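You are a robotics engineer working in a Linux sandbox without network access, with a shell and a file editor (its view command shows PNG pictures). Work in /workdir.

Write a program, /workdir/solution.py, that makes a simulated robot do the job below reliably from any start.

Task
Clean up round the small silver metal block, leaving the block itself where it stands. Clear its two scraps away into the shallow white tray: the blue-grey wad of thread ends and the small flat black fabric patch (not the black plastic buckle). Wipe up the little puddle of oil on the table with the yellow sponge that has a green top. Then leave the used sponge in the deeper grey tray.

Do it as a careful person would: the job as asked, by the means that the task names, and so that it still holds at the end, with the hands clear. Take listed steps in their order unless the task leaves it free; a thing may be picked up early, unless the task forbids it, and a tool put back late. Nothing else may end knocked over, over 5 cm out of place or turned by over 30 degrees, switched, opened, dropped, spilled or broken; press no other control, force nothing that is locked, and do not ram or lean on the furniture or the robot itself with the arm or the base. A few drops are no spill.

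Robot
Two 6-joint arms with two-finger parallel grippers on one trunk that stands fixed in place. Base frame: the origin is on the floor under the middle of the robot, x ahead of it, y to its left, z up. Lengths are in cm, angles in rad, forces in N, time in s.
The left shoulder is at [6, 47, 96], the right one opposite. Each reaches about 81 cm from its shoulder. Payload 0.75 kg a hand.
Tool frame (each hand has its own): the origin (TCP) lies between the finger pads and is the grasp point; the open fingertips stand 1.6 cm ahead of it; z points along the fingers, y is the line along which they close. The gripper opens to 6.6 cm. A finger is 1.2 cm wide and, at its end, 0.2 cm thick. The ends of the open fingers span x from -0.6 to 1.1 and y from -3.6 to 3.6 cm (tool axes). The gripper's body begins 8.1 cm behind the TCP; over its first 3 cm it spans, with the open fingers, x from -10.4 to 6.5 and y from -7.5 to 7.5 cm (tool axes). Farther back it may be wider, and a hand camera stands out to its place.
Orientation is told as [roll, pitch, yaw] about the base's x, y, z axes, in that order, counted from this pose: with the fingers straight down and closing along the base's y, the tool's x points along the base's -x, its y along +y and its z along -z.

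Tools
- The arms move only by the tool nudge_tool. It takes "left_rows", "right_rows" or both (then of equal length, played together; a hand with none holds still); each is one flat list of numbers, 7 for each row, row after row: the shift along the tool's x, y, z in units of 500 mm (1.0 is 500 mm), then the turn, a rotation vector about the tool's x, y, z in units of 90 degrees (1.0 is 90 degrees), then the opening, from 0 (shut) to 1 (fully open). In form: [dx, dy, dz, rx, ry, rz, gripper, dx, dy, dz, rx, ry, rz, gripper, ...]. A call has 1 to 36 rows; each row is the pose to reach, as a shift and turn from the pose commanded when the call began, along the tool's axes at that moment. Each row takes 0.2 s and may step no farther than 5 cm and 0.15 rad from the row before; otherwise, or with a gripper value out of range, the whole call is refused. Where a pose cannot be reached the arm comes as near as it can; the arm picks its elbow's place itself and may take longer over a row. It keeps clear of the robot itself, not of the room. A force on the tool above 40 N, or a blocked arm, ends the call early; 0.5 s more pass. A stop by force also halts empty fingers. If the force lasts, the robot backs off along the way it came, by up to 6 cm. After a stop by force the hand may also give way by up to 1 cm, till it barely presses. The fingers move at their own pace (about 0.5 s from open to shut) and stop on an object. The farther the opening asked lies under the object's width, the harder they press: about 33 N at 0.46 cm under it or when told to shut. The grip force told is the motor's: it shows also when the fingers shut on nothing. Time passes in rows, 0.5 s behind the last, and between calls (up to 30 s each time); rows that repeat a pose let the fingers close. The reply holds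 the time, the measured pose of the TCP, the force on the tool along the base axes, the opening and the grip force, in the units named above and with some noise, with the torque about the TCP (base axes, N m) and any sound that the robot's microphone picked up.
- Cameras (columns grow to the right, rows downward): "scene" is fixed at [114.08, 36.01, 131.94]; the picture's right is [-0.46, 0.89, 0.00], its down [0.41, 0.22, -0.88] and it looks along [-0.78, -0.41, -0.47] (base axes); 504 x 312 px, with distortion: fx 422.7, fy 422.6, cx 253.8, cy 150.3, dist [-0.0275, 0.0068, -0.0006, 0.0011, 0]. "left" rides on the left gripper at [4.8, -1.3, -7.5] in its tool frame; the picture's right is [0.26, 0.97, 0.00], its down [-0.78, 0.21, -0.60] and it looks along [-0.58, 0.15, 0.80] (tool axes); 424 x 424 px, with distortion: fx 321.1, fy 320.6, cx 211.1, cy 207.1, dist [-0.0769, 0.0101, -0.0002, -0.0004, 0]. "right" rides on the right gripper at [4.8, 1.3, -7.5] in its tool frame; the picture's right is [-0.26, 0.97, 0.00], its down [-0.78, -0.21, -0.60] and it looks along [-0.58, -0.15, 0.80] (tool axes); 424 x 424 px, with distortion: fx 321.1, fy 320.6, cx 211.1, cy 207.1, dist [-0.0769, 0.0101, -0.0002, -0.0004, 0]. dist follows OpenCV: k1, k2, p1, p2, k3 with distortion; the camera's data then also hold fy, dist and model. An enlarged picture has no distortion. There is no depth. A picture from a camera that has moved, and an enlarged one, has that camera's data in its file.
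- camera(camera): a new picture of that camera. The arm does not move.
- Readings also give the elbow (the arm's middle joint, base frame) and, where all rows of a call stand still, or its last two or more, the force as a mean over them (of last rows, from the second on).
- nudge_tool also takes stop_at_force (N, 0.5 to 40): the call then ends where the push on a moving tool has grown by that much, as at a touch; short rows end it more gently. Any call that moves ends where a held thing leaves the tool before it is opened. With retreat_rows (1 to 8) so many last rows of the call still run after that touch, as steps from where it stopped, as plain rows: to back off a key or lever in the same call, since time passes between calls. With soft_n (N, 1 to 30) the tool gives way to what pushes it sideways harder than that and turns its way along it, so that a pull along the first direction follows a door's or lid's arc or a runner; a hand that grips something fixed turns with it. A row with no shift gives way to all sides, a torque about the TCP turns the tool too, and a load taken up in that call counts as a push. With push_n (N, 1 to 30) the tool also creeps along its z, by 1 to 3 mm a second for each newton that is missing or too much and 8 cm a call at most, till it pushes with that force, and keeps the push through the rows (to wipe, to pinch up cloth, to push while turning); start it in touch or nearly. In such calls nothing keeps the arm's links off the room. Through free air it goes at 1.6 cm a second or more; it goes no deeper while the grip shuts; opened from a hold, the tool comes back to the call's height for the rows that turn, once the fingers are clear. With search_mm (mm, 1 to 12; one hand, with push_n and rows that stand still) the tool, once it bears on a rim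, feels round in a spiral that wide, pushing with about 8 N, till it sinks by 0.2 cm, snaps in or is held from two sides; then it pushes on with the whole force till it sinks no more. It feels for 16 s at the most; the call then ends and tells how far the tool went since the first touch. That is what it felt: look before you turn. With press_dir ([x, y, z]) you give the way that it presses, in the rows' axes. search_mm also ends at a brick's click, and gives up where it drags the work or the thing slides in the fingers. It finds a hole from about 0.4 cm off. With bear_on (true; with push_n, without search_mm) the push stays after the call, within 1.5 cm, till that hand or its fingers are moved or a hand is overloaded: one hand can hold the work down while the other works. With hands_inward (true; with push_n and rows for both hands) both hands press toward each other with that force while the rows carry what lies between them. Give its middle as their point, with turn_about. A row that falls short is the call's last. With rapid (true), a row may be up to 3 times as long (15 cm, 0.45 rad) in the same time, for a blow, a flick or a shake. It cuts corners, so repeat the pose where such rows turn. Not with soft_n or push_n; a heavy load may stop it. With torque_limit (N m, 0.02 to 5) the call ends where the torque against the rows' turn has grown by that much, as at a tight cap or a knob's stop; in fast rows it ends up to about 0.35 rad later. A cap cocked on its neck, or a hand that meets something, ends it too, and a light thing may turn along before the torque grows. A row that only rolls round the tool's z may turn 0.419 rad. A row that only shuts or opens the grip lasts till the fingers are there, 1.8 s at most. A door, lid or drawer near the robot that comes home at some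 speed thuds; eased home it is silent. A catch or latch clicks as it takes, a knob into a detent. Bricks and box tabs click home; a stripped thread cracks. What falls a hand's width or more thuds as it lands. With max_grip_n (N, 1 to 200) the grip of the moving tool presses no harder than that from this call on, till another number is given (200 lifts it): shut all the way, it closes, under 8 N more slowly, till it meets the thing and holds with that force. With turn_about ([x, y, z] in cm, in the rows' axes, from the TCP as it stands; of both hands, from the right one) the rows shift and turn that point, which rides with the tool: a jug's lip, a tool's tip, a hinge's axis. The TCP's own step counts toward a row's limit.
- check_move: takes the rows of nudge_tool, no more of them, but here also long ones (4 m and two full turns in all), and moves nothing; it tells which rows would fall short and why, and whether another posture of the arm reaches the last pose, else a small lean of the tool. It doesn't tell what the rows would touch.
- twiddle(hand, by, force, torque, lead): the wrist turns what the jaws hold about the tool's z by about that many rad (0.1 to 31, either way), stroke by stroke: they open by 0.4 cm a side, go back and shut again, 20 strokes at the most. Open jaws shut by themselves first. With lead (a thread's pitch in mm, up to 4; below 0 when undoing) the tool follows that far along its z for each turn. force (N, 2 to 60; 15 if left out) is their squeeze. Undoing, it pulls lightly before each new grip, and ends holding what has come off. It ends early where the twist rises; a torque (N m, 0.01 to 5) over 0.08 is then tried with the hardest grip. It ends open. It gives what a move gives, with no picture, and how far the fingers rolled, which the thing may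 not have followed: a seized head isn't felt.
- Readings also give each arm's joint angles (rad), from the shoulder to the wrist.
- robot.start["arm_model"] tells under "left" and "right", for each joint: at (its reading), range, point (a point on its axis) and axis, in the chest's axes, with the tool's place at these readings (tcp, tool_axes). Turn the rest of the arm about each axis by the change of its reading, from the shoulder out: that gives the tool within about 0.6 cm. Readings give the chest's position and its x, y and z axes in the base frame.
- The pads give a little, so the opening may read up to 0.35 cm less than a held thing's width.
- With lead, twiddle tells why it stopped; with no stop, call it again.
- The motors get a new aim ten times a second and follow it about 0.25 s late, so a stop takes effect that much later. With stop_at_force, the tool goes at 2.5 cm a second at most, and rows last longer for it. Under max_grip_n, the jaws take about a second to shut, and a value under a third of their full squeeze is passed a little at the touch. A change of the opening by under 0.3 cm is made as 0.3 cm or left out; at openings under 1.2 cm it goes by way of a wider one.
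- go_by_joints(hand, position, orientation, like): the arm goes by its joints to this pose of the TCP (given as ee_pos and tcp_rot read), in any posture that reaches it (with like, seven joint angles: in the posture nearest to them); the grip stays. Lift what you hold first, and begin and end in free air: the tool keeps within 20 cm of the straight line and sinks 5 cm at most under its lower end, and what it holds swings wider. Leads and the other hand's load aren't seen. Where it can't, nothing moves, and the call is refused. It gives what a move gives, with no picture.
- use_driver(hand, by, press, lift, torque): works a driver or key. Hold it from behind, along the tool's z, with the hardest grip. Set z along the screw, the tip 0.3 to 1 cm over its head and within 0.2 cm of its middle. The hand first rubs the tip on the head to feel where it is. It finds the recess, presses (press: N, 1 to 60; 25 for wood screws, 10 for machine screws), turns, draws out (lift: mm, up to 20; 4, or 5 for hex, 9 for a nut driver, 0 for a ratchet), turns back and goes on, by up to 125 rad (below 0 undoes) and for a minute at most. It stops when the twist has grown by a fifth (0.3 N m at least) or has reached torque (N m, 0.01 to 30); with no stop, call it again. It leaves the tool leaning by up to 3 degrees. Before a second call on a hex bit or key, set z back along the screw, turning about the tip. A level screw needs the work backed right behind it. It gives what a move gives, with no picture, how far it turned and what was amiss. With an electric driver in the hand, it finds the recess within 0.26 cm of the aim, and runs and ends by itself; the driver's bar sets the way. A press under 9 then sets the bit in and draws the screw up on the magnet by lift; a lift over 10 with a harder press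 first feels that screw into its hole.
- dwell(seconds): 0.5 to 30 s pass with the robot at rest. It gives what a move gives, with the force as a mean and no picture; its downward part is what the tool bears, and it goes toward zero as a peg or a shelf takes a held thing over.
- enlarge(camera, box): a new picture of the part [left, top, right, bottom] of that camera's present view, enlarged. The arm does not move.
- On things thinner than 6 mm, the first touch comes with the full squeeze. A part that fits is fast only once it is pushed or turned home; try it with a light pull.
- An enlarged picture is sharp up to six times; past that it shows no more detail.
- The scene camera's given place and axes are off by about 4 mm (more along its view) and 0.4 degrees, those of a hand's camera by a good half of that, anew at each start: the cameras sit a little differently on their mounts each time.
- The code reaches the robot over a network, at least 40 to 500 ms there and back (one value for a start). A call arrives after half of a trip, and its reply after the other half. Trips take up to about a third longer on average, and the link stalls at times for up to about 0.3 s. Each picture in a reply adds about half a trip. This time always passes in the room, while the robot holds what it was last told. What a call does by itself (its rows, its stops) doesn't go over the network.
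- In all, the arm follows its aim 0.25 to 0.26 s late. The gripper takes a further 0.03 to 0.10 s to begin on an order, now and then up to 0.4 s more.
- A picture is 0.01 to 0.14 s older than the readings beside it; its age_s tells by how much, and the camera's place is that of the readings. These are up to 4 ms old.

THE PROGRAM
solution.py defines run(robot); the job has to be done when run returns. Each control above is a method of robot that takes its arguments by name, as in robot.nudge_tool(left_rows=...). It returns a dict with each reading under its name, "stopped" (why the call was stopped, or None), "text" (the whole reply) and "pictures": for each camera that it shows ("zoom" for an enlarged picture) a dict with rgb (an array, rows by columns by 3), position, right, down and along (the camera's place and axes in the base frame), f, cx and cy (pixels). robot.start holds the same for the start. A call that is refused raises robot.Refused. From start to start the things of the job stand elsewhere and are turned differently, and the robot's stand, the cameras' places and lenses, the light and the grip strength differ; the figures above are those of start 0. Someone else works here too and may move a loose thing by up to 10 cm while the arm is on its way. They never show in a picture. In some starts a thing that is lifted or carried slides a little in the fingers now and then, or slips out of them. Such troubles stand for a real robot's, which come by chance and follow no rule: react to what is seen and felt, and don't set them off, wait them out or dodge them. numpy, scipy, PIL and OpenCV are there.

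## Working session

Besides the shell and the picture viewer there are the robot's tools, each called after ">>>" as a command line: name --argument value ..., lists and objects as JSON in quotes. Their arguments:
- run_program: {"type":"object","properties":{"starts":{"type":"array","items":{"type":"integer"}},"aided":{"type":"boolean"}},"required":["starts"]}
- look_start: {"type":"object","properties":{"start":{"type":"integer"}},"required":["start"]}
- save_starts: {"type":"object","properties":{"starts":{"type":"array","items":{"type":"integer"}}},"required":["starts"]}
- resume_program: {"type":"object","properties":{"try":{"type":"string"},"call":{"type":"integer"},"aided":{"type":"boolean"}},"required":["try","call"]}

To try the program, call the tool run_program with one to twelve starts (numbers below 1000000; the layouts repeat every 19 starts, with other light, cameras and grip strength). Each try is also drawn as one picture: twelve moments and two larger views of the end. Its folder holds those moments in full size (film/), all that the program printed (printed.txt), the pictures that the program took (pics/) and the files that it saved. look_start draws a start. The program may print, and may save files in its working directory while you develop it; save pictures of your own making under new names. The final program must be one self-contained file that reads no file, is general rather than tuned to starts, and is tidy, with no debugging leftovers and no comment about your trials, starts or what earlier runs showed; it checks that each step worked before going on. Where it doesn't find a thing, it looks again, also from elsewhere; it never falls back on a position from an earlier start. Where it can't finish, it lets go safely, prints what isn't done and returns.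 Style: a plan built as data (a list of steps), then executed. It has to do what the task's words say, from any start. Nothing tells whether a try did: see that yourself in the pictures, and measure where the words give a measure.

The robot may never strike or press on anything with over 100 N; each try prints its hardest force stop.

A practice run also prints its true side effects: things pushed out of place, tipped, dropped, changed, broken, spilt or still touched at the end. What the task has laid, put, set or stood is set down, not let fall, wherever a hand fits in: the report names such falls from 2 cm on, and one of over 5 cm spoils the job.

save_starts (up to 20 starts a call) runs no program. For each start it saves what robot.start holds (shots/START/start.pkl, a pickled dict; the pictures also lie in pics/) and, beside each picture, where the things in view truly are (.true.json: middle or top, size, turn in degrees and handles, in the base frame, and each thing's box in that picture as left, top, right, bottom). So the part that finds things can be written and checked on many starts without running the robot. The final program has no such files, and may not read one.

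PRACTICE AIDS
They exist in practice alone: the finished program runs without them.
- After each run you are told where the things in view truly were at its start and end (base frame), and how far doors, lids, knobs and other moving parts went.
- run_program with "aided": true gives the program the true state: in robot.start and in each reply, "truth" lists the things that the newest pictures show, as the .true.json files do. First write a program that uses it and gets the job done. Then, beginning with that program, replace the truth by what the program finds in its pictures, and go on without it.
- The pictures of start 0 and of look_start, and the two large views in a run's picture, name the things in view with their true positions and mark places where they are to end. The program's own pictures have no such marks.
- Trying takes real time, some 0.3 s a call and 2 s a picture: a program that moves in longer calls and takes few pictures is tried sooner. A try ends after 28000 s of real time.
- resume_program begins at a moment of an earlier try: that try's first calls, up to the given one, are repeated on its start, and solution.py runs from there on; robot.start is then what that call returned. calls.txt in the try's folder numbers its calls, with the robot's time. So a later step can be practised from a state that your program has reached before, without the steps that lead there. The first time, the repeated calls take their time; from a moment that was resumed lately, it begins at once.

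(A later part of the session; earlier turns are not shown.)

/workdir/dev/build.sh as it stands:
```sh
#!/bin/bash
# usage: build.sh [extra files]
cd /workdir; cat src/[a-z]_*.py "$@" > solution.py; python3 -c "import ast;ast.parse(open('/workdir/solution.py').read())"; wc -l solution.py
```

```bash
cd /workdir; cat src/g_arm.py src/h_choose.py
```

```text
# ---------------------------------------------------------------- moving

PLAY = np.array([1.5, 19.0, 7.0, 1.5, 2.5, 2.0]) / 1000    # how far friction lets each joint trail its command
JOINT_RANGE = np.array([(-3.0, 3.0), (-1.0, 1.4), (0.25, 2.8), (-2.6, 2.6), (0.15, 2.1), (-2.9, 2.9)]).T
MOST_ROWS, LONGEST_ROW = 36, 4.5
SAFE_HEIGHT = TABLE + 8.0                                  # above this a hand meets nothing


def sag(joints):
    """What has to be added to a command to make up for the arm's weight."""
    return np.array([0, 0.009 - 0.031 * np.sin(joints[1]), 0, 0, 0, 0])


def hand_points(position, axes, opening):
    """The points of a hand that can meet things on the table; the first four are the fingertips."""
    y = opening / 2
    fingers = [(1.1, y + 0.3, 1.6), (-0.6, y + 0.3, 1.6), (1.5, y + 1.0, -0.5), (1.7, y + 1.4, -1.5),
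               (1.9, y + 1.8, -2.5), (2.2, y + 2.3, -4.0), (2.5, y + 2.7, -5.5)]
    camera = [(6.5, side, z) for side in (0.5, 1.9, 3.3) for z in (-6.5, -7.8, -9.0)] + [(5.2, 2.0, -6.0)]
    body = [(3.5, 7.5, -8.1), (3.5, 6.0, -8.1), (3.5, 4.5, -8.1), (4.0, 2.0, -13.0), (-10.4, 3.0, -8.1)]
    half = np.array(fingers + camera + body)
    return np.stack([half, half * [1, -1, 1]], 1).reshape(-1, 3) @ axes.T + position


def poses_between(start, end, step):
    """Evenly spaced tool poses on the straight way from one to another."""
    shift, rotation = end[0] - start[0], turn_between(start[1], end[1])
    count = int(np.ceil(max(np.linalg.norm(shift) / step, np.linalg.norm(rotation) / 0.1, 0.5)))
    return [displaced(start, np.append(shift, rotation) * k / count) for k in range(1, count + 1)]


class Arm:
    """Moves one tool to true poses, allowing for the errors of its readings and the friction of its joints."""

    def __init__(self, robot, world, hand):
        self.robot, self.world, self.hand = robot, world, hand
        self.lead = np.zeros(6)     # how far the command lies ahead of the readings
        self.grip = 1.0

    @property
    def pose(self):
        return self.world.tool(self.hand)

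    @property
    def opening(self):
        return self.world.opening[self.hand]

    def send(self, rows, **options):
        reply = self.robot.nudge_tool(**{self.hand + '_rows': [float(value) for row in rows for value in row]},
                                      **options)
        self.world.note(reply)
        mishap = reply['stopped'] or next((key for key in reply if 'out of reach' in key), None)
        if mishap:
            self.lead = np.zeros(6)
            kind = Slip if 'left the tool' in mishap else Overload if 'force' in mishap else Trouble
            raise kind(f'the {self.hand} arm was stopped: {mishap}')
        return reply

    def drive(self, path, touching=False):
        """Run through postures.  Friction alone can look like an overload, so in free air the arm tries again."""
        for _ in range(2):
            try:
                return self.follow(path, touching)
            except Overload:
                if touching:
                    return None
                path = path[np.argmin(np.linalg.norm(path - self.world.joints[self.hand], axis=1)):]
        return self.follow(path, touching)

    def follow(self, path, touching):
        """Send the rows for some postures; while touching, what holds the joints back is not taken for friction."""
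        before = self.world.joints[self.hand]
        aims, turned, lead = [before + self.lead + sag(before)], before, np.clip(self.lead, -2 * PLAY, 2 * PLAY)
        for joints in path:
            way, moves = np.sign(joints - turned), np.abs(joints - turned) > 1.5e-3
            lead, turned = np.where(moves, way * np.maximum(way * lead, PLAY), lead), np.where(moves, joints, turned)
            aims.append(joints + lead + sag(joints))
        poses = [forward(self.hand, aims[0])]
        for aim in aims[1:]:
            poses += poses_between(poses[-1], forward(self.hand, aim), LONGEST_ROW)
        poses.append(poses[-1])
        for first in range(0, len(poses) - 1, MOST_ROWS):
            origin, axes = poses[first]
            self.send([[*(pose[0] - origin) @ axes / 50, *turn_between(axes, pose[1]) @ axes / (np.pi / 2), self.grip]
                       for pose in poses[first + 1:first + 1 + MOST_ROWS]])
        after = self.world.joints[self.hand]
        self.lead = aims[-1] - after - sag(after)
        if not touching:
            far = (after - before) * np.sign(lead) > 0.03
            self.lead = np.where(far, np.sign(lead) * PLAY, np.clip(self.lead, -1.5 * PLAY, 1.5 * PLAY))

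    def line(self, *poses, step=2.0, touching=False):
        """Move the tool on straight lines through poses; where the arm cannot, it goes by its joints instead."""
        corners, start = [self.pose, *poses], self.world.joints[self.hand]
        path = [self.world.joints_for(self.hand, *pose)
                for first, second in zip(corners, corners[1:]) for pose in poses_between(first, second, step)]
        if max(map(strain, path)) > max(1.25, strain(start)):
            path = np.linspace(start, np.clip(path[-1], *JOINT_RANGE), len(path) + 2)[1:]
        self.drive(path, touching)

    def settle(self, position, axes, tolerance, step=1.0):
        """Move the tool to a pose in free air, and correct it until it is there."""
        for _ in range(6):
            self.line((position, axes), step=step)
            if np.linalg.norm(self.pose[0] - position) < tolerance:
                return

    def centre(self, position, axes, tolerance):
        """Correct the tool's place along the line on which the fingers close, and nothing else."""
        for _ in range(5):
            miss = (position - self.pose[0]) @ axes[:, 1]
            if abs(miss) < tolerance:
                return
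            self.line((self.pose[0] + miss * axes[:, 1], self.pose[1]))

    def lower(self, position, axes, tolerance=0.15):
        """Bring the tool straight down to a pose; returns how far above it the tool was held up."""
        for _ in range(8):
            height = self.pose[0][2] - position[2]
            if height < tolerance:
                break
            self.line((position + max(0.0, height - 1.2) * UP, axes), step=0.5, touching=True)
            if height - (self.pose[0][2] - position[2]) < 0.2 * min(height, 1.2) and self.lead[1] > 1.7 * PLAY[1]:
                break
        return self.pose[0][2] - position[2]

    def rise(self, position, axes, tolerance=0.3):
        """Bring the tool straight up to a pose."""
        for _ in range(3):
            if self.pose[0][2] < position[2] - tolerance:
                self.line((position, axes), step=0.7)

    def raised(self, joints):
        """A posture with the shoulder lifted until the whole hand is at a safe height."""
        joints = joints.copy()
        for _ in range(3):
            position, axes = self.world.tool(self.hand, joints)
            lack = max(0.0, SAFE_HEIGHT - hand_points(position, axes, OPEN)[:, 2].min())
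            joints[1] -= lack / np.linalg.norm((position - SHOULDERS[self.hand])[:2])
        return joints

    def travel(self, position, axes):
        """Swing the empty hand to a pose by its joints, at a safe height."""
        start, end = self.world.joints[self.hand], self.world.joints_for(self.hand, position, axes)
        path = np.linspace(start, end, 2 + int(np.max(np.abs(end - start) * [2, 2, 1.5, 1, 1, 1]) / 0.09))
        self.drive([self.raised(joints) for joints in path] + [end])

    def set_grip(self, opening, force=200):
        """Move the fingers; returns the force with which they then press."""
        self.grip = opening / OPEN
        return self.send([[0, 0, 0, 0, 0, 0, self.grip]] * 3, max_grip_n=force)[self.hand + '_gripper_force']


# ---------------------------------------------------------------- choosing grasps and ways

# How a thing is taken: the gap between the fingertips and its underside, how far the fingers open beyond its
# width, the grip force, the least opening with the thing well in the grip, the turns of the hand from its long
# side, the likeliest first, and the best lean of the hand.
Handling = namedtuple('Handling', 'gap room force least_width turns tilt')
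HANDLING = {
    'wad': Handling(0.9, 1.6, 10, 0.8, (0, 10, -10, 20, -20, 30, -30), 35),
    'patch': Handling(0.0, 1.4, 8, 2.8, (0, 5, -5, 90, 85, 95), 20),
    'sponge': Handling(1.0, 0.1, 9, 2.5, (0,), 45),
}
Grasp = namedtuple('Grasp', 'cost hand turn tilt')
Hold = namedtuple('Hold', 'name grasp offset')      # offset: the middle of the thing's underside in the tool frame
Way = namedtuple('Way', 'cost poses')               # the poses through which a held thing goes once it is down
NO_WAY = Way(np.inf, [])
TILTS = range(0, 51, 5)
NEAR_LOOK, FAR_LOOK = (5.5, 4.0), (11.0, 9.0)       # how far behind and above a grasp the hand looks at it
NUDGE = 0.7                                         # how far a finger pushes the sponge into line
CLEARANCE = 2.0                                     # under a carried thing
OVALS = ((2.6, 1.2), (1.4, 1.4))                    # half lengths and widths of what the sponge rubs, the better first
PRESS = 0.5                                         # how far the sponge is aimed below the table top


def grasp_pose(name, pose, grasp):
    """The tool pose that puts the finger pads on the middle of a thing's sides."""
    gap, azimuth = HANDLING[name].gap, pose[3] + grasp.turn
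    cos, sin = np.cos(grasp.tilt), np.sin(grasp.tilt)
    height = gap + 1.6 * cos + 1.1 * sin
    ahead = min((height - 0.4 * sin - (gap + KINDS[name].size[2]) / 2) / cos, 1.5) * sin - 0.4 * cos
    return pose[:3] + height * UP - ahead * heading(azimuth), leaning(azimuth, grasp.tilt)


def grasp_opening(name, grasp):
    return min(OPEN, KINDS[name].size[int(abs(np.cos(grasp.turn)) > 0.7)] + HANDLING[name].room)


def hold_of(name, pose, grasp, tool):
    """How a thing sits in the hand once the fingers have shut on it and drawn it to their middle."""
    return Hold(name, grasp, (pose[:3] - tool[0]) @ tool[1] * [1, 0, 1])


def tool_for(hold, pose):
    """The tool pose that brings a held thing to a pose."""
    axes = leaning(pose[3] + hold.grasp.turn, hold.grasp.tilt)
    return pose[:3] - axes @ hold.offset, axes


def backed(pose, offset):
    """A tool pose drawn back and raised."""
    return pose[0] - offset[0] * np.cross(pose[1][:, 1], UP) + offset[1] * UP, pose[1]


def hand_clearance(world, tool, name, grasp):
    """How far a hand at a thing stays above the table and the other things; its fingertips may come closer."""
    points = hand_points(*tool, grasp_opening(name, grasp))
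    gaps = points[:, 2] - world.ground(points, 0.7, [name])
    return min(gaps[4:].min(), gaps[:4].min() + 1.0)


def worst_strain(world, hand, tools):
    return max(strain(world.joints_for(hand, *tool)) for tool in tools)


def look_out(world, hand, tool):
    """The farthest pose behind a grasp from which the hand can come straight to it."""
    near = backed(tool, NEAR_LOOK)
    way = [near] + poses_between(near, backed(tool, FAR_LOOK), 1.5)
    return [pose for k, pose in enumerate(way) if k == 0 or worst_strain(world, hand, way[1:k + 1]) < 1][-1]


def effort(load, gap):
    """The cost of a strain below 1 and of a gap under the hand."""
    return load ** 2 / (1.4 - load) + max(0, 1 - gap) + 2 * max(0, 0.5 - gap)


def grasps(world, hand, name, pose, tilts):
    """The best way in which a hand can take a thing at a pose, for each lean that has one."""
    handling = HANDLING[name]
    for tilt in tilts:
        found = []
        for (rank, angle), flip in product(enumerate(handling.turns), (0, 180)):
            grasp = Grasp(0, hand, (angle + flip) * DEG, tilt * DEG)
            tool = grasp_pose(name, pose, grasp)
            beside = [(tool[0] + side * NUDGE * tool[1][:, 1] + UP, tool[1]) for side in (1, -1) if name == 'sponge']
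            load = worst_strain(world, hand, [tool, backed(tool, (0, 4)), backed(tool, NEAR_LOOK), *beside])
            gap = hand_clearance(world, tool, name, grasp) if load < 1 else 0
            if gap > 0.2:
                found.append(grasp._replace(cost=effort(load, gap) + 0.08 * rank + abs(tilt - handling.tilt) / 40))
        yield from sorted(found)[:1]


def carry_path(world, hold, start, end):
    """The tool poses that carry a held thing level from above one pose to above another, clear of the rest."""
    tools = [tool_for(hold, np.array([pose[0], pose[1], TABLE, pose[3]])) for pose in (start, end)]
    tools[1:] = poses_between(*tools, 2.0)
    size = KINDS[hold.name].size
    underside = placed(np.vstack([ring(size[0] * k, size[1], 0.5, 0) for k in (0.4, 1)]),
                       np.array([0, 0, 0, -hold.grasp.turn])) @ leaning(0, hold.grasp.tilt) + hold.offset
    points = np.vstack([np.vstack([underside @ axes.T + position, hand_points(position, axes, OPEN)])
                        for position, axes in tools])
    lift = np.max(world.ground(points, 1.2, [hold.name]) - points[:, 2]) + CLEARANCE
    return [backed(tool, (0, lift)) for tool in tools]


def best_way(world, hold, start, ways):
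    """Of some ways, the best that the hand can follow with its thing, coming from a pose if one is given."""
    hand, rated, best = hold.grasp.hand, [], NO_WAY
    for cost, poses in ways:
        first = tool_for(hold, poses[0])
        if worst_strain(world, hand, [first]) < 1:
            tools = [tool_for(hold, pose) for pose in poses[::2]]
            load = worst_strain(world, hand, tools + [backed(first, (0, 4))])
            gap = min(hand_clearance(world, tool, hold.name, hold.grasp) for tool in tools) if load < 1 else 0
            if gap > 0.1:
                swing = 0 if start is None else abs(wrap(poses[0][3] - start[3]))
                rated.append(Way(cost + effort(load, gap) + 0.25 * swing, poses))
    for cost, poses in sorted(rated, key=lambda way: way.cost)[:200]:
        if cost < best.cost:
            path = carry_path(world, hold, poses[0] if start is None else start, poses[0])
            load = worst_strain(world, hand, path)
            if load < max(1.0, worst_strain(world, hand, path[:1]) + 0.05) and cost + 0.5 * load ** 2 < best.cost:
                best = Way(cost + 0.5 * load ** 2, poses)
    return best


def journey_cost(world, hold, start, legs):
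    """The cost of taking a held thing through the legs of a journey, each of them a list of ways."""
    way = best_way(world, hold, start, legs[0])
    return way.cost + (journey_cost(world, hold, way.poses[-1], legs[1:]) if way.poses and legs[1:] else 0)


def first_hold(world, name, grasp):
    return hold_of(name, world[name], grasp, grasp_pose(name, world[name], grasp))


def best_grasp(world, hands, name, legs):
    """The grasp that suits a thing and the journey ahead of it best, if there is any."""
    best = Grasp(np.inf, None, 0, 0)
    for grasp in sorted(grasp for hand in hands for grasp in grasps(world, hand, name, world[name], TILTS)):
        if grasp.cost < best.cost:
            cost = grasp.cost + journey_cost(world, first_hold(world, name, grasp), world[name], legs)
            best = grasp._replace(cost=cost) if cost < best.cost else best
    return best if best.hand else None


def fitting_tilts(world, hand, name, legs):
    """The two leans of a hand that suit a thing's journey best, wherever it begins."""
    holds = {tilt: first_hold(world, name, Grasp(0, hand, 0, tilt * DEG)) for tilt in TILTS}
    costs = {tilt: journey_cost(world, hold, None, legs) + abs(tilt - HANDLING[name].tilt) / 40
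             for tilt, hold in holds.items()}
    return [tilt for tilt in sorted(costs, key=costs.get)[:2] if costs[tilt] < np.inf]


def room_round(world, name, pose, but=()):
    """The gap between a thing at a pose and the other things."""
    size = KINDS[name].size
    rim = placed(np.vstack([ring(size[0] * k, size[1], 0.5, 0) for k in (0.4, 1)]), pose)
    return min([outside(rim, world[other], KINDS[other].size).min()
                for other in world.lying - {name, *but}], default=np.inf)


def margin_in(world, name, pose, tray):
    """The gap between a thing at a pose and the inside of a tray's wall."""
    size = KINDS[name].size
    return -outside(placed(ring(size[0], size[1], 0.5, 0), pose), world[tray], np.array(KINDS[tray].size) - 1.2).max()


def tray_ways(world, name, tray):
    """Places for a thing in a tray; the first scrap keeps to one end, to leave room for the second."""
    first = name in SCRAPS and all(margin_in(world, scrap, world[scrap], tray) < 0 for scrap in SCRAPS if scrap != name)
    ways = []
    for x, y, angle in product(range(-5, 6), range(-3, 4), range(0, 360, 10)):
        pose = np.append(placed(np.array([x, y, TRAY_FLOOR]), world[tray]), world[tray][3] + angle * DEG)
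        margin = margin_in(world, name, pose, tray)
        if margin > 0.7:
            margin = min(margin, room_round(world, name, pose, [tray]) - 0.5)
            ways.append(Way(0.8 * max(0, 2.3 - margin) ** 2 + 0.2 * first * (5 - abs(x)), [pose]))
    return ways


def table_ways(world, name, hand, tilts, puddle):
    """Places on the bare, dry table from which a hand can take a thing at one of some leans."""
    ways = []
    for x, y, angle in product(range(44, 60, 3), range(-18, 19, 3), range(0, 180, 15)):
        pose = np.array([x, y, TABLE, angle * DEG])
        room = min(room_round(world, name, pose), outside(puddle, pose, KINDS[name].size).min(initial=np.inf))
        for grasp in sorted(grasps(world, hand, name, pose, tilts if room > 1.5 else []))[:1]:
            cost = 2 * grasp.cost + 0.2 * max(0, 4 - room) + 0.02 * np.linalg.norm((pose - world[name])[:2])
            ways += [Way(cost, [pose + [0, 0, 0, flip]]) for flip in (0, np.pi)]
    return ways


def wiping_ways(world, oil):
    """Ovals in which the sponge rubs over some points of the table."""
    ways, middle = [], (oil.min(0) + oil.max(0)) / 2 - PRESS * UP
    phases = np.linspace(-np.pi, np.pi, 13)
    circle = np.column_stack([np.cos(phases), np.sin(phases), np.zeros_like(phases)])
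    for (rank, oval), x, y, yaw in product(enumerate(OVALS), (-1.5, 0, 1.5), (-0.8, 0, 0.8), np.arange(36) * 10 * DEG):
        poses = [np.append(point, yaw) for point in placed(circle * [*oval, 0] + [x, y, 0], np.append(middle, yaw))]
        room = min(room_round(world, 'sponge', pose) for pose in poses[::2])
        if room > 1:
            ways.append(Way(0.6 * rank + 0.3 * max(0, 3 - room) ** 2 + 0.25 * abs(x) + 0.6 * abs(y), poses))
    return ways
```

```bash
cd /workdir; cat src/i_job.py; cat dev/wrap.py
```

```text
# ---------------------------------------------------------------- the steps

PARKED = {hand: (np.array([24.0, 29.0 * side, 108.0]), leaning(-45 * DEG * side, 0))
          for hand, side in (('left', 1), ('right', -1))}
HOMES = {'wad': 'white tray', 'patch': 'white tray', 'sponge': 'grey tray'}
FINGERTIP = np.array([0.9, 3.3, 1.72])
EMPTY = 0.2             # an opening below which the fingers hold nothing
FELT = 1.2              # a grip force above which the fingers have met something
TIP_ROOM = 0.7          # under the fingertips as they open, so that they do not drag a tray along
ASIDE = 11.0            # how far the sponge is drawn back to show what it has wiped
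ATTEMPTS = 6


def other_hand(hand):
    return 'left' if hand == 'right' else 'right'


class Job:
    def __init__(self, robot):
        self.world = World(robot.start)
        self.eyes = Eyes(robot, self.world)
        self.arms = {hand: Arm(robot, self.world, hand) for hand in SHOULDERS}
        self.hold = None
        self.puddle = np.zeros((0, 3))      # where oil was seen
        for hand in SHOULDERS:
            self.world.calibrate_mount(hand, robot.start['pictures'][hand])

    # ---- finding

    def park(self, *hands):
        for hand in hands:
            if np.linalg.norm(self.arms[hand].pose[0] - PARKED[hand][0]) > 4:
                self.arms[hand].travel(*PARKED[hand])

    def views(self, *points):
        """Pictures of some points of the table: of the scene, and then through each hand from nearby."""
        self.park(*SHOULDERS)
        yield self.eyes.take('scene')
        for point, hand in product(points, SHOULDERS):
            azimuth = np.arctan2(*(point[:3] - SHOULDERS[hand])[1::-1])
            spot = np.array([point[0], point[1], TABLE + 20])
            poses = [(spot - back * heading(azimuth), leaning(azimuth, tilt * DEG))
                     for back, tilt in ((15, 0), (23, 10), (33, 20))]
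            for pose in [pose for pose in poses if worst_strain(self.world, hand, [pose]) < 1][:1]:
                self.park(other_hand(hand))
                self.arms[hand].travel(*pose)
                self.eyes.look(hand)
                yield self.eyes.take(hand)

    def locate(self, name, centre, radius):
        points = [centre] if radius < EVERYWHERE else [MIDDLE + [-6, y, 0] for y in (24, 0, -24)]
        if not any(self.eyes.find(shot, name, centre, radius) for shot in self.views(*points)):
            raise Trouble(f'the {name} was not found')

    def locate_again(self, name):
        if not self.eyes.find_again(name):
            try:
                self.locate(name, self.world[name], NEARBY)
            except Trouble:
                self.locate(name, MIDDLE, EVERYWHERE)

    def survey(self):
        world, eyes = self.world, self.eyes
        for name in ('sponge', 'white tray', 'grey tray'):
            self.locate(name, MIDDLE, EVERYWHERE)
        if not any(eyes.find_block(shot) for shot in self.views(MIDDLE)):
            raise Trouble('the block was not found')
        for name in SCRAPS:
            self.locate(name, world['block'], NEARBY)
        for hand in SHOULDERS:
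            eyes.look(hand)

    def find_puddle(self):
        block = self.world['block']
        for shot in self.views(block):
            oil = self.eyes.oil(shot, block, 22)
            if len(oil):
                oil = self.eyes.oil(self.eyes.closer(shot, oil.mean(0), 13), oil.mean(0), 6)
            if len(oil) * OIL_GRID ** 2 > 3:
                return oil
        raise Trouble('the oil was not found')

    def oil_left(self):
        """The points of the puddle and round it that are not seen to be clean."""
        middle = self.puddle.mean(0)
        shot = self.eyes.zoom(middle, 13)
        return np.vstack([self.eyes.oil(shot, middle, 5), self.puddle[~self.eyes.bare(shot, self.puddle)]])

    def is_home(self, name):
        return name in self.world.lying and margin_in(self.world, name, self.world[name], HOMES[name]) > -0.5

    # ---- handling

    @property
    def arm(self):
        """The arm that holds a thing."""
        return self.arms[self.hold.grasp.hand]

    def hand_for(self, tray):
        return min(SHOULDERS, key=lambda hand: np.linalg.norm(SHOULDERS[hand] - self.world[tray][:3]))

    def held_pose(self):
        position, axes = self.arm.pose
        return np.append(position + axes @ self.hold.offset, np.arctan2(-axes[0, 1], axes[1, 1]) - self.hold.grasp.turn)

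    def take(self, name, journeys):
        """Get a thing into a hand for the first of some journeys that it can make; if need be, lay it ready first."""
        world = self.world
        for hand, legs in journeys:
            if self.hold:
                if self.arm.hand == hand and journey_cost(world, self.hold, self.held_pose(), legs) < np.inf:
                    return
            elif grasp := best_grasp(world, [hand], name, legs):
                return self.pick(name, grasp)
        for hand, legs in journeys:
            if ways := table_ways(world, name, hand, fitting_tilts(world, hand, name, legs), self.puddle):
                if self.hold is None:
                    self.pick(name, best_grasp(world, SHOULDERS, name, [ways]))
                self.put(self.carry_to_best(ways)[0])
                return self.pick(name, best_grasp(world, [hand], name, legs))
        raise Trouble(f'no hand can bring the {name} where it has to go')

    def pick(self, name, grasp):
        if grasp is None:
            raise Trouble(f'the {name} lies where it cannot be taken')
        world, hand, handling = self.world, grasp.hand, HANDLING[name]
        arm, planned = self.arms[hand], world[name]

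        def target():
            return grasp_pose(name, world[name], grasp)

        def aim():
            if not (self.eyes.look(hand, name) and same_place(world[name], planned, 2.5, 15 * DEG)):
                raise Trouble(f'the {name} is not where it was')

        self.park(other_hand(hand))
        arm.grip = grasp_opening(name, grasp) / OPEN
        arm.travel(*look_out(world, hand, target()))
        aim()
        arm.settle(*backed(target(), NEAR_LOOK), 0.5, step=2.0)
        aim()
        arm.settle(*backed(target(), (0, KINDS[name].size[2] - handling.gap + 0.9)), 0.5)
        aim()
        position, axes = target()
        if name == 'sponge':
            position = self.straddle(arm, position, axes)
        else:
            arm.centre(position, axes, 0.2)
        if arm.lower(position, axes) < 0.8:
            arm.set_grip(0, handling.force)
        if not handling.least_width < arm.opening < grasp_opening(name, grasp) - 0.3:
            self.withdraw(name, grasp)
            raise Trouble(f'the fingers did not get a good hold of the {name}')
        position, axes = arm.pose
        self.hold = hold_of(name, world[name], grasp, arm.pose)
        world.held[hand] = (world.body(name) - position) @ axes
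        world.lying.discard(name)
        world.touch(position)

    def straddle(self, arm, position, axes):
        """Get the fingertips round the sponge, which only just fits, and return the grasp's new position.

        One finger goes in first and nudges the sponge into line; then the other rolls in.
        """
        def pose(side, rise, push, roll):
            tip, rolled = FINGERTIP * [1, -side, 1], turn(side * roll * DEG * np.cross(axes[:, 1], UP)) @ axes
            return position + (axes - rolled) @ tip + rise * UP + side * push * axes[:, 1], rolled

        depth = KINDS['sponge'].size[2] - HANDLING['sponge'].gap + 0.1
        side = min((1, -1), key=lambda side: worst_strain(self.world, arm.hand, [pose(side, depth, 0, 12)]))
        arm.settle(*pose(side, depth + 0.9, -0.4, 12), 0.4)
        arm.lower(*pose(side, depth - 0.6, -0.4, 12))
        arm.line(pose(side, depth - 0.6, 0.2, 12), step=0.3)
        arm.line(pose(side, depth - 1.0, NUDGE, 0), step=0.2)
        return pose(side, 0, NUDGE, 0)[0]

    def check_hold(self):
        if self.arm.opening < EMPTY:
            raise Trouble(f'the {self.hold.name} slipped from the fingers')

    def carry(self, pose):
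        """Bring the held thing above a pose."""
        path = carry_path(self.world, self.hold, self.held_pose(), pose)
        self.arm.rise(*path[0])
        self.check_hold()
        self.arm.line(path[-1])
        self.check_hold()

    def carry_to_best(self, ways):
        """Bring the held thing above the start of the best of some ways, and return that way's poses."""
        poses = best_way(self.world, self.hold, self.held_pose(), ways).poses
        if not poses:
            raise Trouble(f'there is no place within reach for the {self.hold.name}')
        self.carry(poses[0])
        return poses

    def put(self, pose):
        """Set the held thing down at a pose, let go and make sure that it lies there."""
        arm, (name, grasp, _) = self.arm, self.hold
        position, axes = tool_for(self.hold, pose)
        position += max(0, pose[2] + TIP_ROOM - hand_points(position, axes, OPEN)[:4, 2].min()) * UP
        arm.line((position + 1.2 * UP, axes), step=1.0)
        arm.lower(position, axes, 0.2)
        self.check_hold()
        self.withdraw(name, grasp)
        self.note_release()
        self.park(arm.hand)
        self.locate_again(name)

    def withdraw(self, name, grasp):
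        """Open the fingers and lift them off a thing."""
        arm = self.arms[grasp.hand]
        position, axes = arm.pose
        if name == 'sponge':
            self.work_loose(arm, position, axes)
        with suppress(Slip):
            arm.set_grip(grasp_opening(name, grasp))
        with suppress(Slip):
            arm.rise(position + (KINDS[name].size[2] + 0.7) * UP, axes)

    @staticmethod
    def work_loose(arm, position, axes):
        """The sponge jams in open fingers that slide along it, so it is let slip out of them a little at a time."""
        for height in np.arange(1, 6) * 0.8:
            with suppress(Slip):
                arm.rise(position + height * UP, axes)
                arm.set_grip(OPEN)
                if arm.set_grip(KINDS['sponge'].size[1] - 1.1) < FELT:
                    return
        raise Trouble('the sponge does not come out of the fingers')

    def note_release(self):
        """From now on the held thing is taken to lie under the hand."""
        world, name, pose = self.world, self.hold.name, self.held_pose()
        pose[2] = world.support(pose)
        if name == 'wad':
            world.kinds[name] = SQUEEZED_WAD
        if name == 'sponge':
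            world.kinds[name] = SPONGE_IN_TRAY if pose[2] > TABLE else KINDS[name]
        world.touch(pose)
        world.lay(name, pose, 0.7)
        del world.held[self.hold.grasp.hand]
        self.hold = None

    # ---- the steps of the plan

    def store(self, name):
        """Put a thing in its tray."""
        world, tray = self.world, HOMES[name]
        if self.is_home(name):
            return
        self.take(name, [(self.hand_for(tray), [tray_ways(world, name, tray)])])
        place = aimed_at = None
        for _ in range(4):
            if not self.eyes.find_again(tray):
                raise Trouble(f'the {tray} is not where it was')
            if place is not None and same_place(world[tray], aimed_at, 0.7, 4 * DEG):
                self.put(place)
                break
            aimed_at, place = world[tray], self.carry_to_best(tray_ways(world, name, tray))[0]
        if not self.is_home(name):
            raise Trouble(f'the {name} did not come to lie in the {tray}')

    def wipe(self):
        """Rub the sponge over the oil until none is seen."""
        world = self.world
        if not len(self.puddle):
            self.puddle = self.find_puddle()
        oil = self.oil_left()
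        for _ in range(5):
            if len(oil) * OIL_GRID ** 2 < 0.1:
                return
            ways, hand = wiping_ways(world, oil), self.hand_for(HOMES['sponge'])
            self.take('sponge', [(hand, [ways, tray_ways(world, 'sponge', HOMES['sponge'])]), (other_hand(hand), [ways])])
            poses = self.carry_to_best(ways)
            oval = [tool_for(self.hold, pose) for pose in poses]
            self.arm.lower(*oval[0])
            self.arm.line(*oval[1:] * 3, touching=True)
            self.check_hold()
            self.carry(poses[0] - np.append(ASIDE * heading(poses[0][3] + self.hold.grasp.turn), 0))
            oil = self.oil_left()
        raise Trouble('some oil is left on the table')

    def inspect(self):
        """Take the hands away and see that everything lies in its tray."""
        self.look_round()
        for name in HOMES:
            self.store(name)
        self.park(*SHOULDERS)

    # ---- getting over trouble

    def look_round(self):
        """Find anew whatever was found before."""
        self.park(*SHOULDERS)
        for name in KINDS:
            if name == 'block' and name in self.world.lying:
                self.eyes.find_again(name)
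            elif name in self.world.lying:
                self.locate_again(name)

    def free_hands(self):
        """Set down what is held where it was taken from, and take the hands away."""
        if self.hold and self.arm.opening < EMPTY:
            self.note_release()
        elif self.hold:
            self.carry(self.world[self.hold.name])
            self.put(self.world[self.hold.name])
        self.park(*SHOULDERS)


PLAN = [
    ('find the things', Job.survey, ()),
    ('put the wad of thread ends in the white tray', Job.store, ('wad',)),
    ('put the fabric patch in the white tray', Job.store, ('patch',)),
    ('wipe up the oil', Job.wipe, ()),
    ('put the sponge in the grey tray', Job.store, ('sponge',)),
    ('check the work', Job.inspect, ()),
]


def run(robot):
    job = Job(robot)
    for index, (words, step, arguments) in enumerate(PLAN):
        for attempt in range(ATTEMPTS):
            try:
                if attempt:
                    job.free_hands()
                    job.look_round()
                step(job, *arguments)
                break
            except (Trouble, robot.Refused) as trouble:
                print(f'Trying to {words}: {trouble}.')
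        else:
            with suppress(Trouble, robot.Refused):
                job.free_hands()
            print('Not done: ' + '; '.join(words for words, _, _ in PLAN[index:]) + '.')
            return
    print('The job is done.')


# ======== development wrapper
import pickle, time, traceback
np.set_printoptions(precision=2, suppress=True, linewidth=220)
DBG = []; LOG = []; INFO = {}; STATE = {'depth': 0}
def dbg(*a): DBG.append(' '.join(str(x) for x in a))
class Logged:
    def __init__(s, r): s.r = r; s.start = r.start; s.Refused = r.Refused; LOG.append(('start', {}, r.start)); s.truth = r.start.get('truth', []); STATE['r'] = s
    def __getattr__(s, n):
        def f(**kw):
            o = getattr(s.r, n)(**kw); LOG.append((n, kw, o)); s.truth = o.get('truth', [])
            return o
        return f
NAMES = {'wad': 'wad', 'patch': 'patch', 'sponge': 'sponge', 'white tray': 'drip tray', 'grey tray': 'grey tray', 'block': 'cassette'}
def tru(name):
    t = [t for t in STATE['r'].truth if NAMES[name] in t['name'] and 'centre' in t] or [t for t in STATE['r'].truth if name in t['name'] and 'centre' in t]
    if t and 'corners' in t[0]:
        c = np.array(t[0]['corners']); d = c[:, None] - c[None]; k = np.argsort(np.linalg.norm(d[0], axis=1))[2]
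        return f"T{t[0]['centre']}y{np.degrees(np.arctan2(d[0, k, 1], d[0, k, 0])):.0f}^{t[0]['top_z']}"
    return f"T{t[0]['centre']}y{t[0].get('yaw', '')}t{t[0].get('tilt', '')}" if t else ''
def draw(shot, world, seen=(), text='', points=None):
    im = np.uint8(np.clip(shot.rgb * 190, 0, 255)).copy(); im[shot.hidden > 0] = np.uint8(im[shot.hidden > 0] * 0.8) + np.uint8([0, 0, 30])
    for n in world.lying:
        if shot.depth(world.body(n)).min() < 1: continue
        for e in world.kinds[n].edges:
            X, N = shot.outline(placed(e.points, world[n]), e.side, 60)
            for u in shot.project(X): cv2.circle(im, tuple(np.clip(u, -999, 999).round().astype(int).tolist()), 1, (0, 255, 0) if n in seen else (255, 0, 0), -1)
    if points is not None and len(points):
        for u in shot.project(points[::3]): cv2.circle(im, tuple(np.clip(u, -999, 999).round().astype(int).tolist()), 0, (255, 0, 255), -1)
    cv2.putText(im, text, (60, 14), 0, .5, (255, 255, 0), 1)
    return im
WORLDS = {}
def keep(w):
    import copy
    d = copy.deepcopy({k: v for k, v in w.__dict__.items() if k != 'kinds'}); d['squeezed'] = w.kinds['wad'] is SQUEEZED_WAD; d['intray'] = w.kinds['sponge'] is SPONGE_IN_TRAY; WORLDS.setdefault(len(LOG) - 1, d)
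def save_pic(im): cv2.imwrite('d%03d.jpg' % (len(LOG) - 1), im[..., ::-1])
def _patch():
    om, ou, olook, oad, osend, oline, otrack, oshot, ooil = Eyes.match, World.update, Eyes.look, Eyes.adopt, Arm.send, Arm.line, Eyes.track, Eyes.shot, Eyes.oil
    def shot(s, *a): keep(s.world); STATE['shot'] = oshot(s, *a); STATE['seen'] = []; return STATE['shot']
    def track(s, shot, name, d):
        ok = otrack(s, shot, name, d); STATE['seen'] += [name] * ok
        return ok
    def match(s, shot, name, d, score, pose):
        f = shot.fit(s.world.kinds[name], pose) if score > 0.1 else None
        INFO[name] = INFO.get(name, name[:5]) + f' {score:.2f}' + (f'/{f.quality:.2f}/{f.seen:.1f}' if f else ''); return om(s, shot, name, d, score, pose)
    def upd(s, predict, names, measured, noise):
        v, sl = s.linearised(predict, names); n = measured - v; c = n @ np.linalg.solve(sl @ s.covariance @ sl.T + noise, n)
        INFO[names[0]] = INFO.get(names[0], '') + f' x{c:.0f}'; return ou(s, predict, names, measured, noise)
    def look(s, h, name=None):
        INFO.clear(); w = s.world; rel = lambda: w[name][:3] - w.tool(h)[0] if name in w.lying else 0
        b = rel(); ok = olook(s, h, name)
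        dbg(len(LOG) - 1, 'look', h[0], name, ok, ' | '.join(INFO.values()), *([f'rel {rel() - b}', w[name], tru(name)] if name else []))
        save_pic(draw(STATE['shot'], w, STATE['seen'], str(len(LOG) - 1))); return ok
    def adopt(s, name, ss):
        INFO.clear(); ok = oad(s, name, ss); dbg(len(LOG) - 1, 'adopt', name, ok, *INFO.values(), s.world[name] if ok else '', tru(name))
        save_pic(draw(STATE['shot'], s.world, [name] * int(ok), str(len(LOG) - 1))); return ok
    def oil(s, shot, c, r):
        p = ooil(s, shot, c, r); dbg(len(LOG) - 1, 'OIL', f'{len(p) * OIL_GRID ** 2:.1f}', p.mean(0) if len(p) else '')
        save_pic(draw(shot, s.world, (), str(len(LOG) - 1), p)); return p
    def send(s, rows, **o):
        try: return osend(s, rows, **o)
        finally:
            l = LOG[-1][2]; h = s.hand; g = getattr(s, 'goal', None); s.goal = None; n = STATE.get('name')
            dbg(len(LOG) - 1, f"t{l['time_s']:.0f}", h[0], len(rows), s.pose[0], 'err' if g else '', s.pose[0] - g[0] if g else '',
                f"F{np.linalg.norm(l[h + '_wrist_force']):.0f}", 'w', l[h + '_grip_width'], l[h + '_gripper_force'], f'st {strain(s.world.joints[h]):.2f}', tru(n) if n else '', l['stopped'] or '', *[f'{k}:{v}' for k, v in l.items() if 'reach' in k or 'sound' in k])
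    def line(s, *p, **k): s.goal = p[-1]; return oline(s, *p, **k)
    Eyes.match, World.update, Eyes.look, Eyes.adopt, Arm.send, Arm.line, Eyes.track, Eyes.shot, Eyes.oil = match, upd, look, adopt, send, line, track, shot, oil
    def traced(name):
        f = getattr(Job, name)
        def g(s, *a):
            if name == 'pick': STATE['name'] = a[0]
            short = [x if not isinstance(x, (list, Arm)) else '..' for x in a]
            if name == 'pick' and a[1]: short = [a[0], f'cost {a[1].cost:.2f} {a[1].hand} turn {a[1].turn / DEG:.0f} tilt {a[1].tilt / DEG:.0f}']
            dbg('##', name, *(short if name != 'straddle' else []))
            try: out = f(s, *a)
            except Trouble as t: dbg('!!', name, t); raise
            return out
        setattr(Job, name, g)
    for name in ('pick', 'straddle', 'carry', 'put', 'locate', 'look_round', 'free_hands'): traced(name)
_patch()
def finish():
    open('dbg.txt', 'w').write('\n'.join(DBG) + '\n'); pickle.dump(LOG, open('log.pkl', 'wb')); pickle.dump(WORLDS, open('worlds.pkl', 'wb'))
_run = run
def run(robot):
    try: _run(Logged(robot))
    except Exception:
        dbg(traceback.format_exc()); print(traceback.format_exc()[-700:])
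    finally: finish()
```

```bash
cd /workdir; dev/build.sh dev/wrap.py
```

```text
1578 solution.py
```

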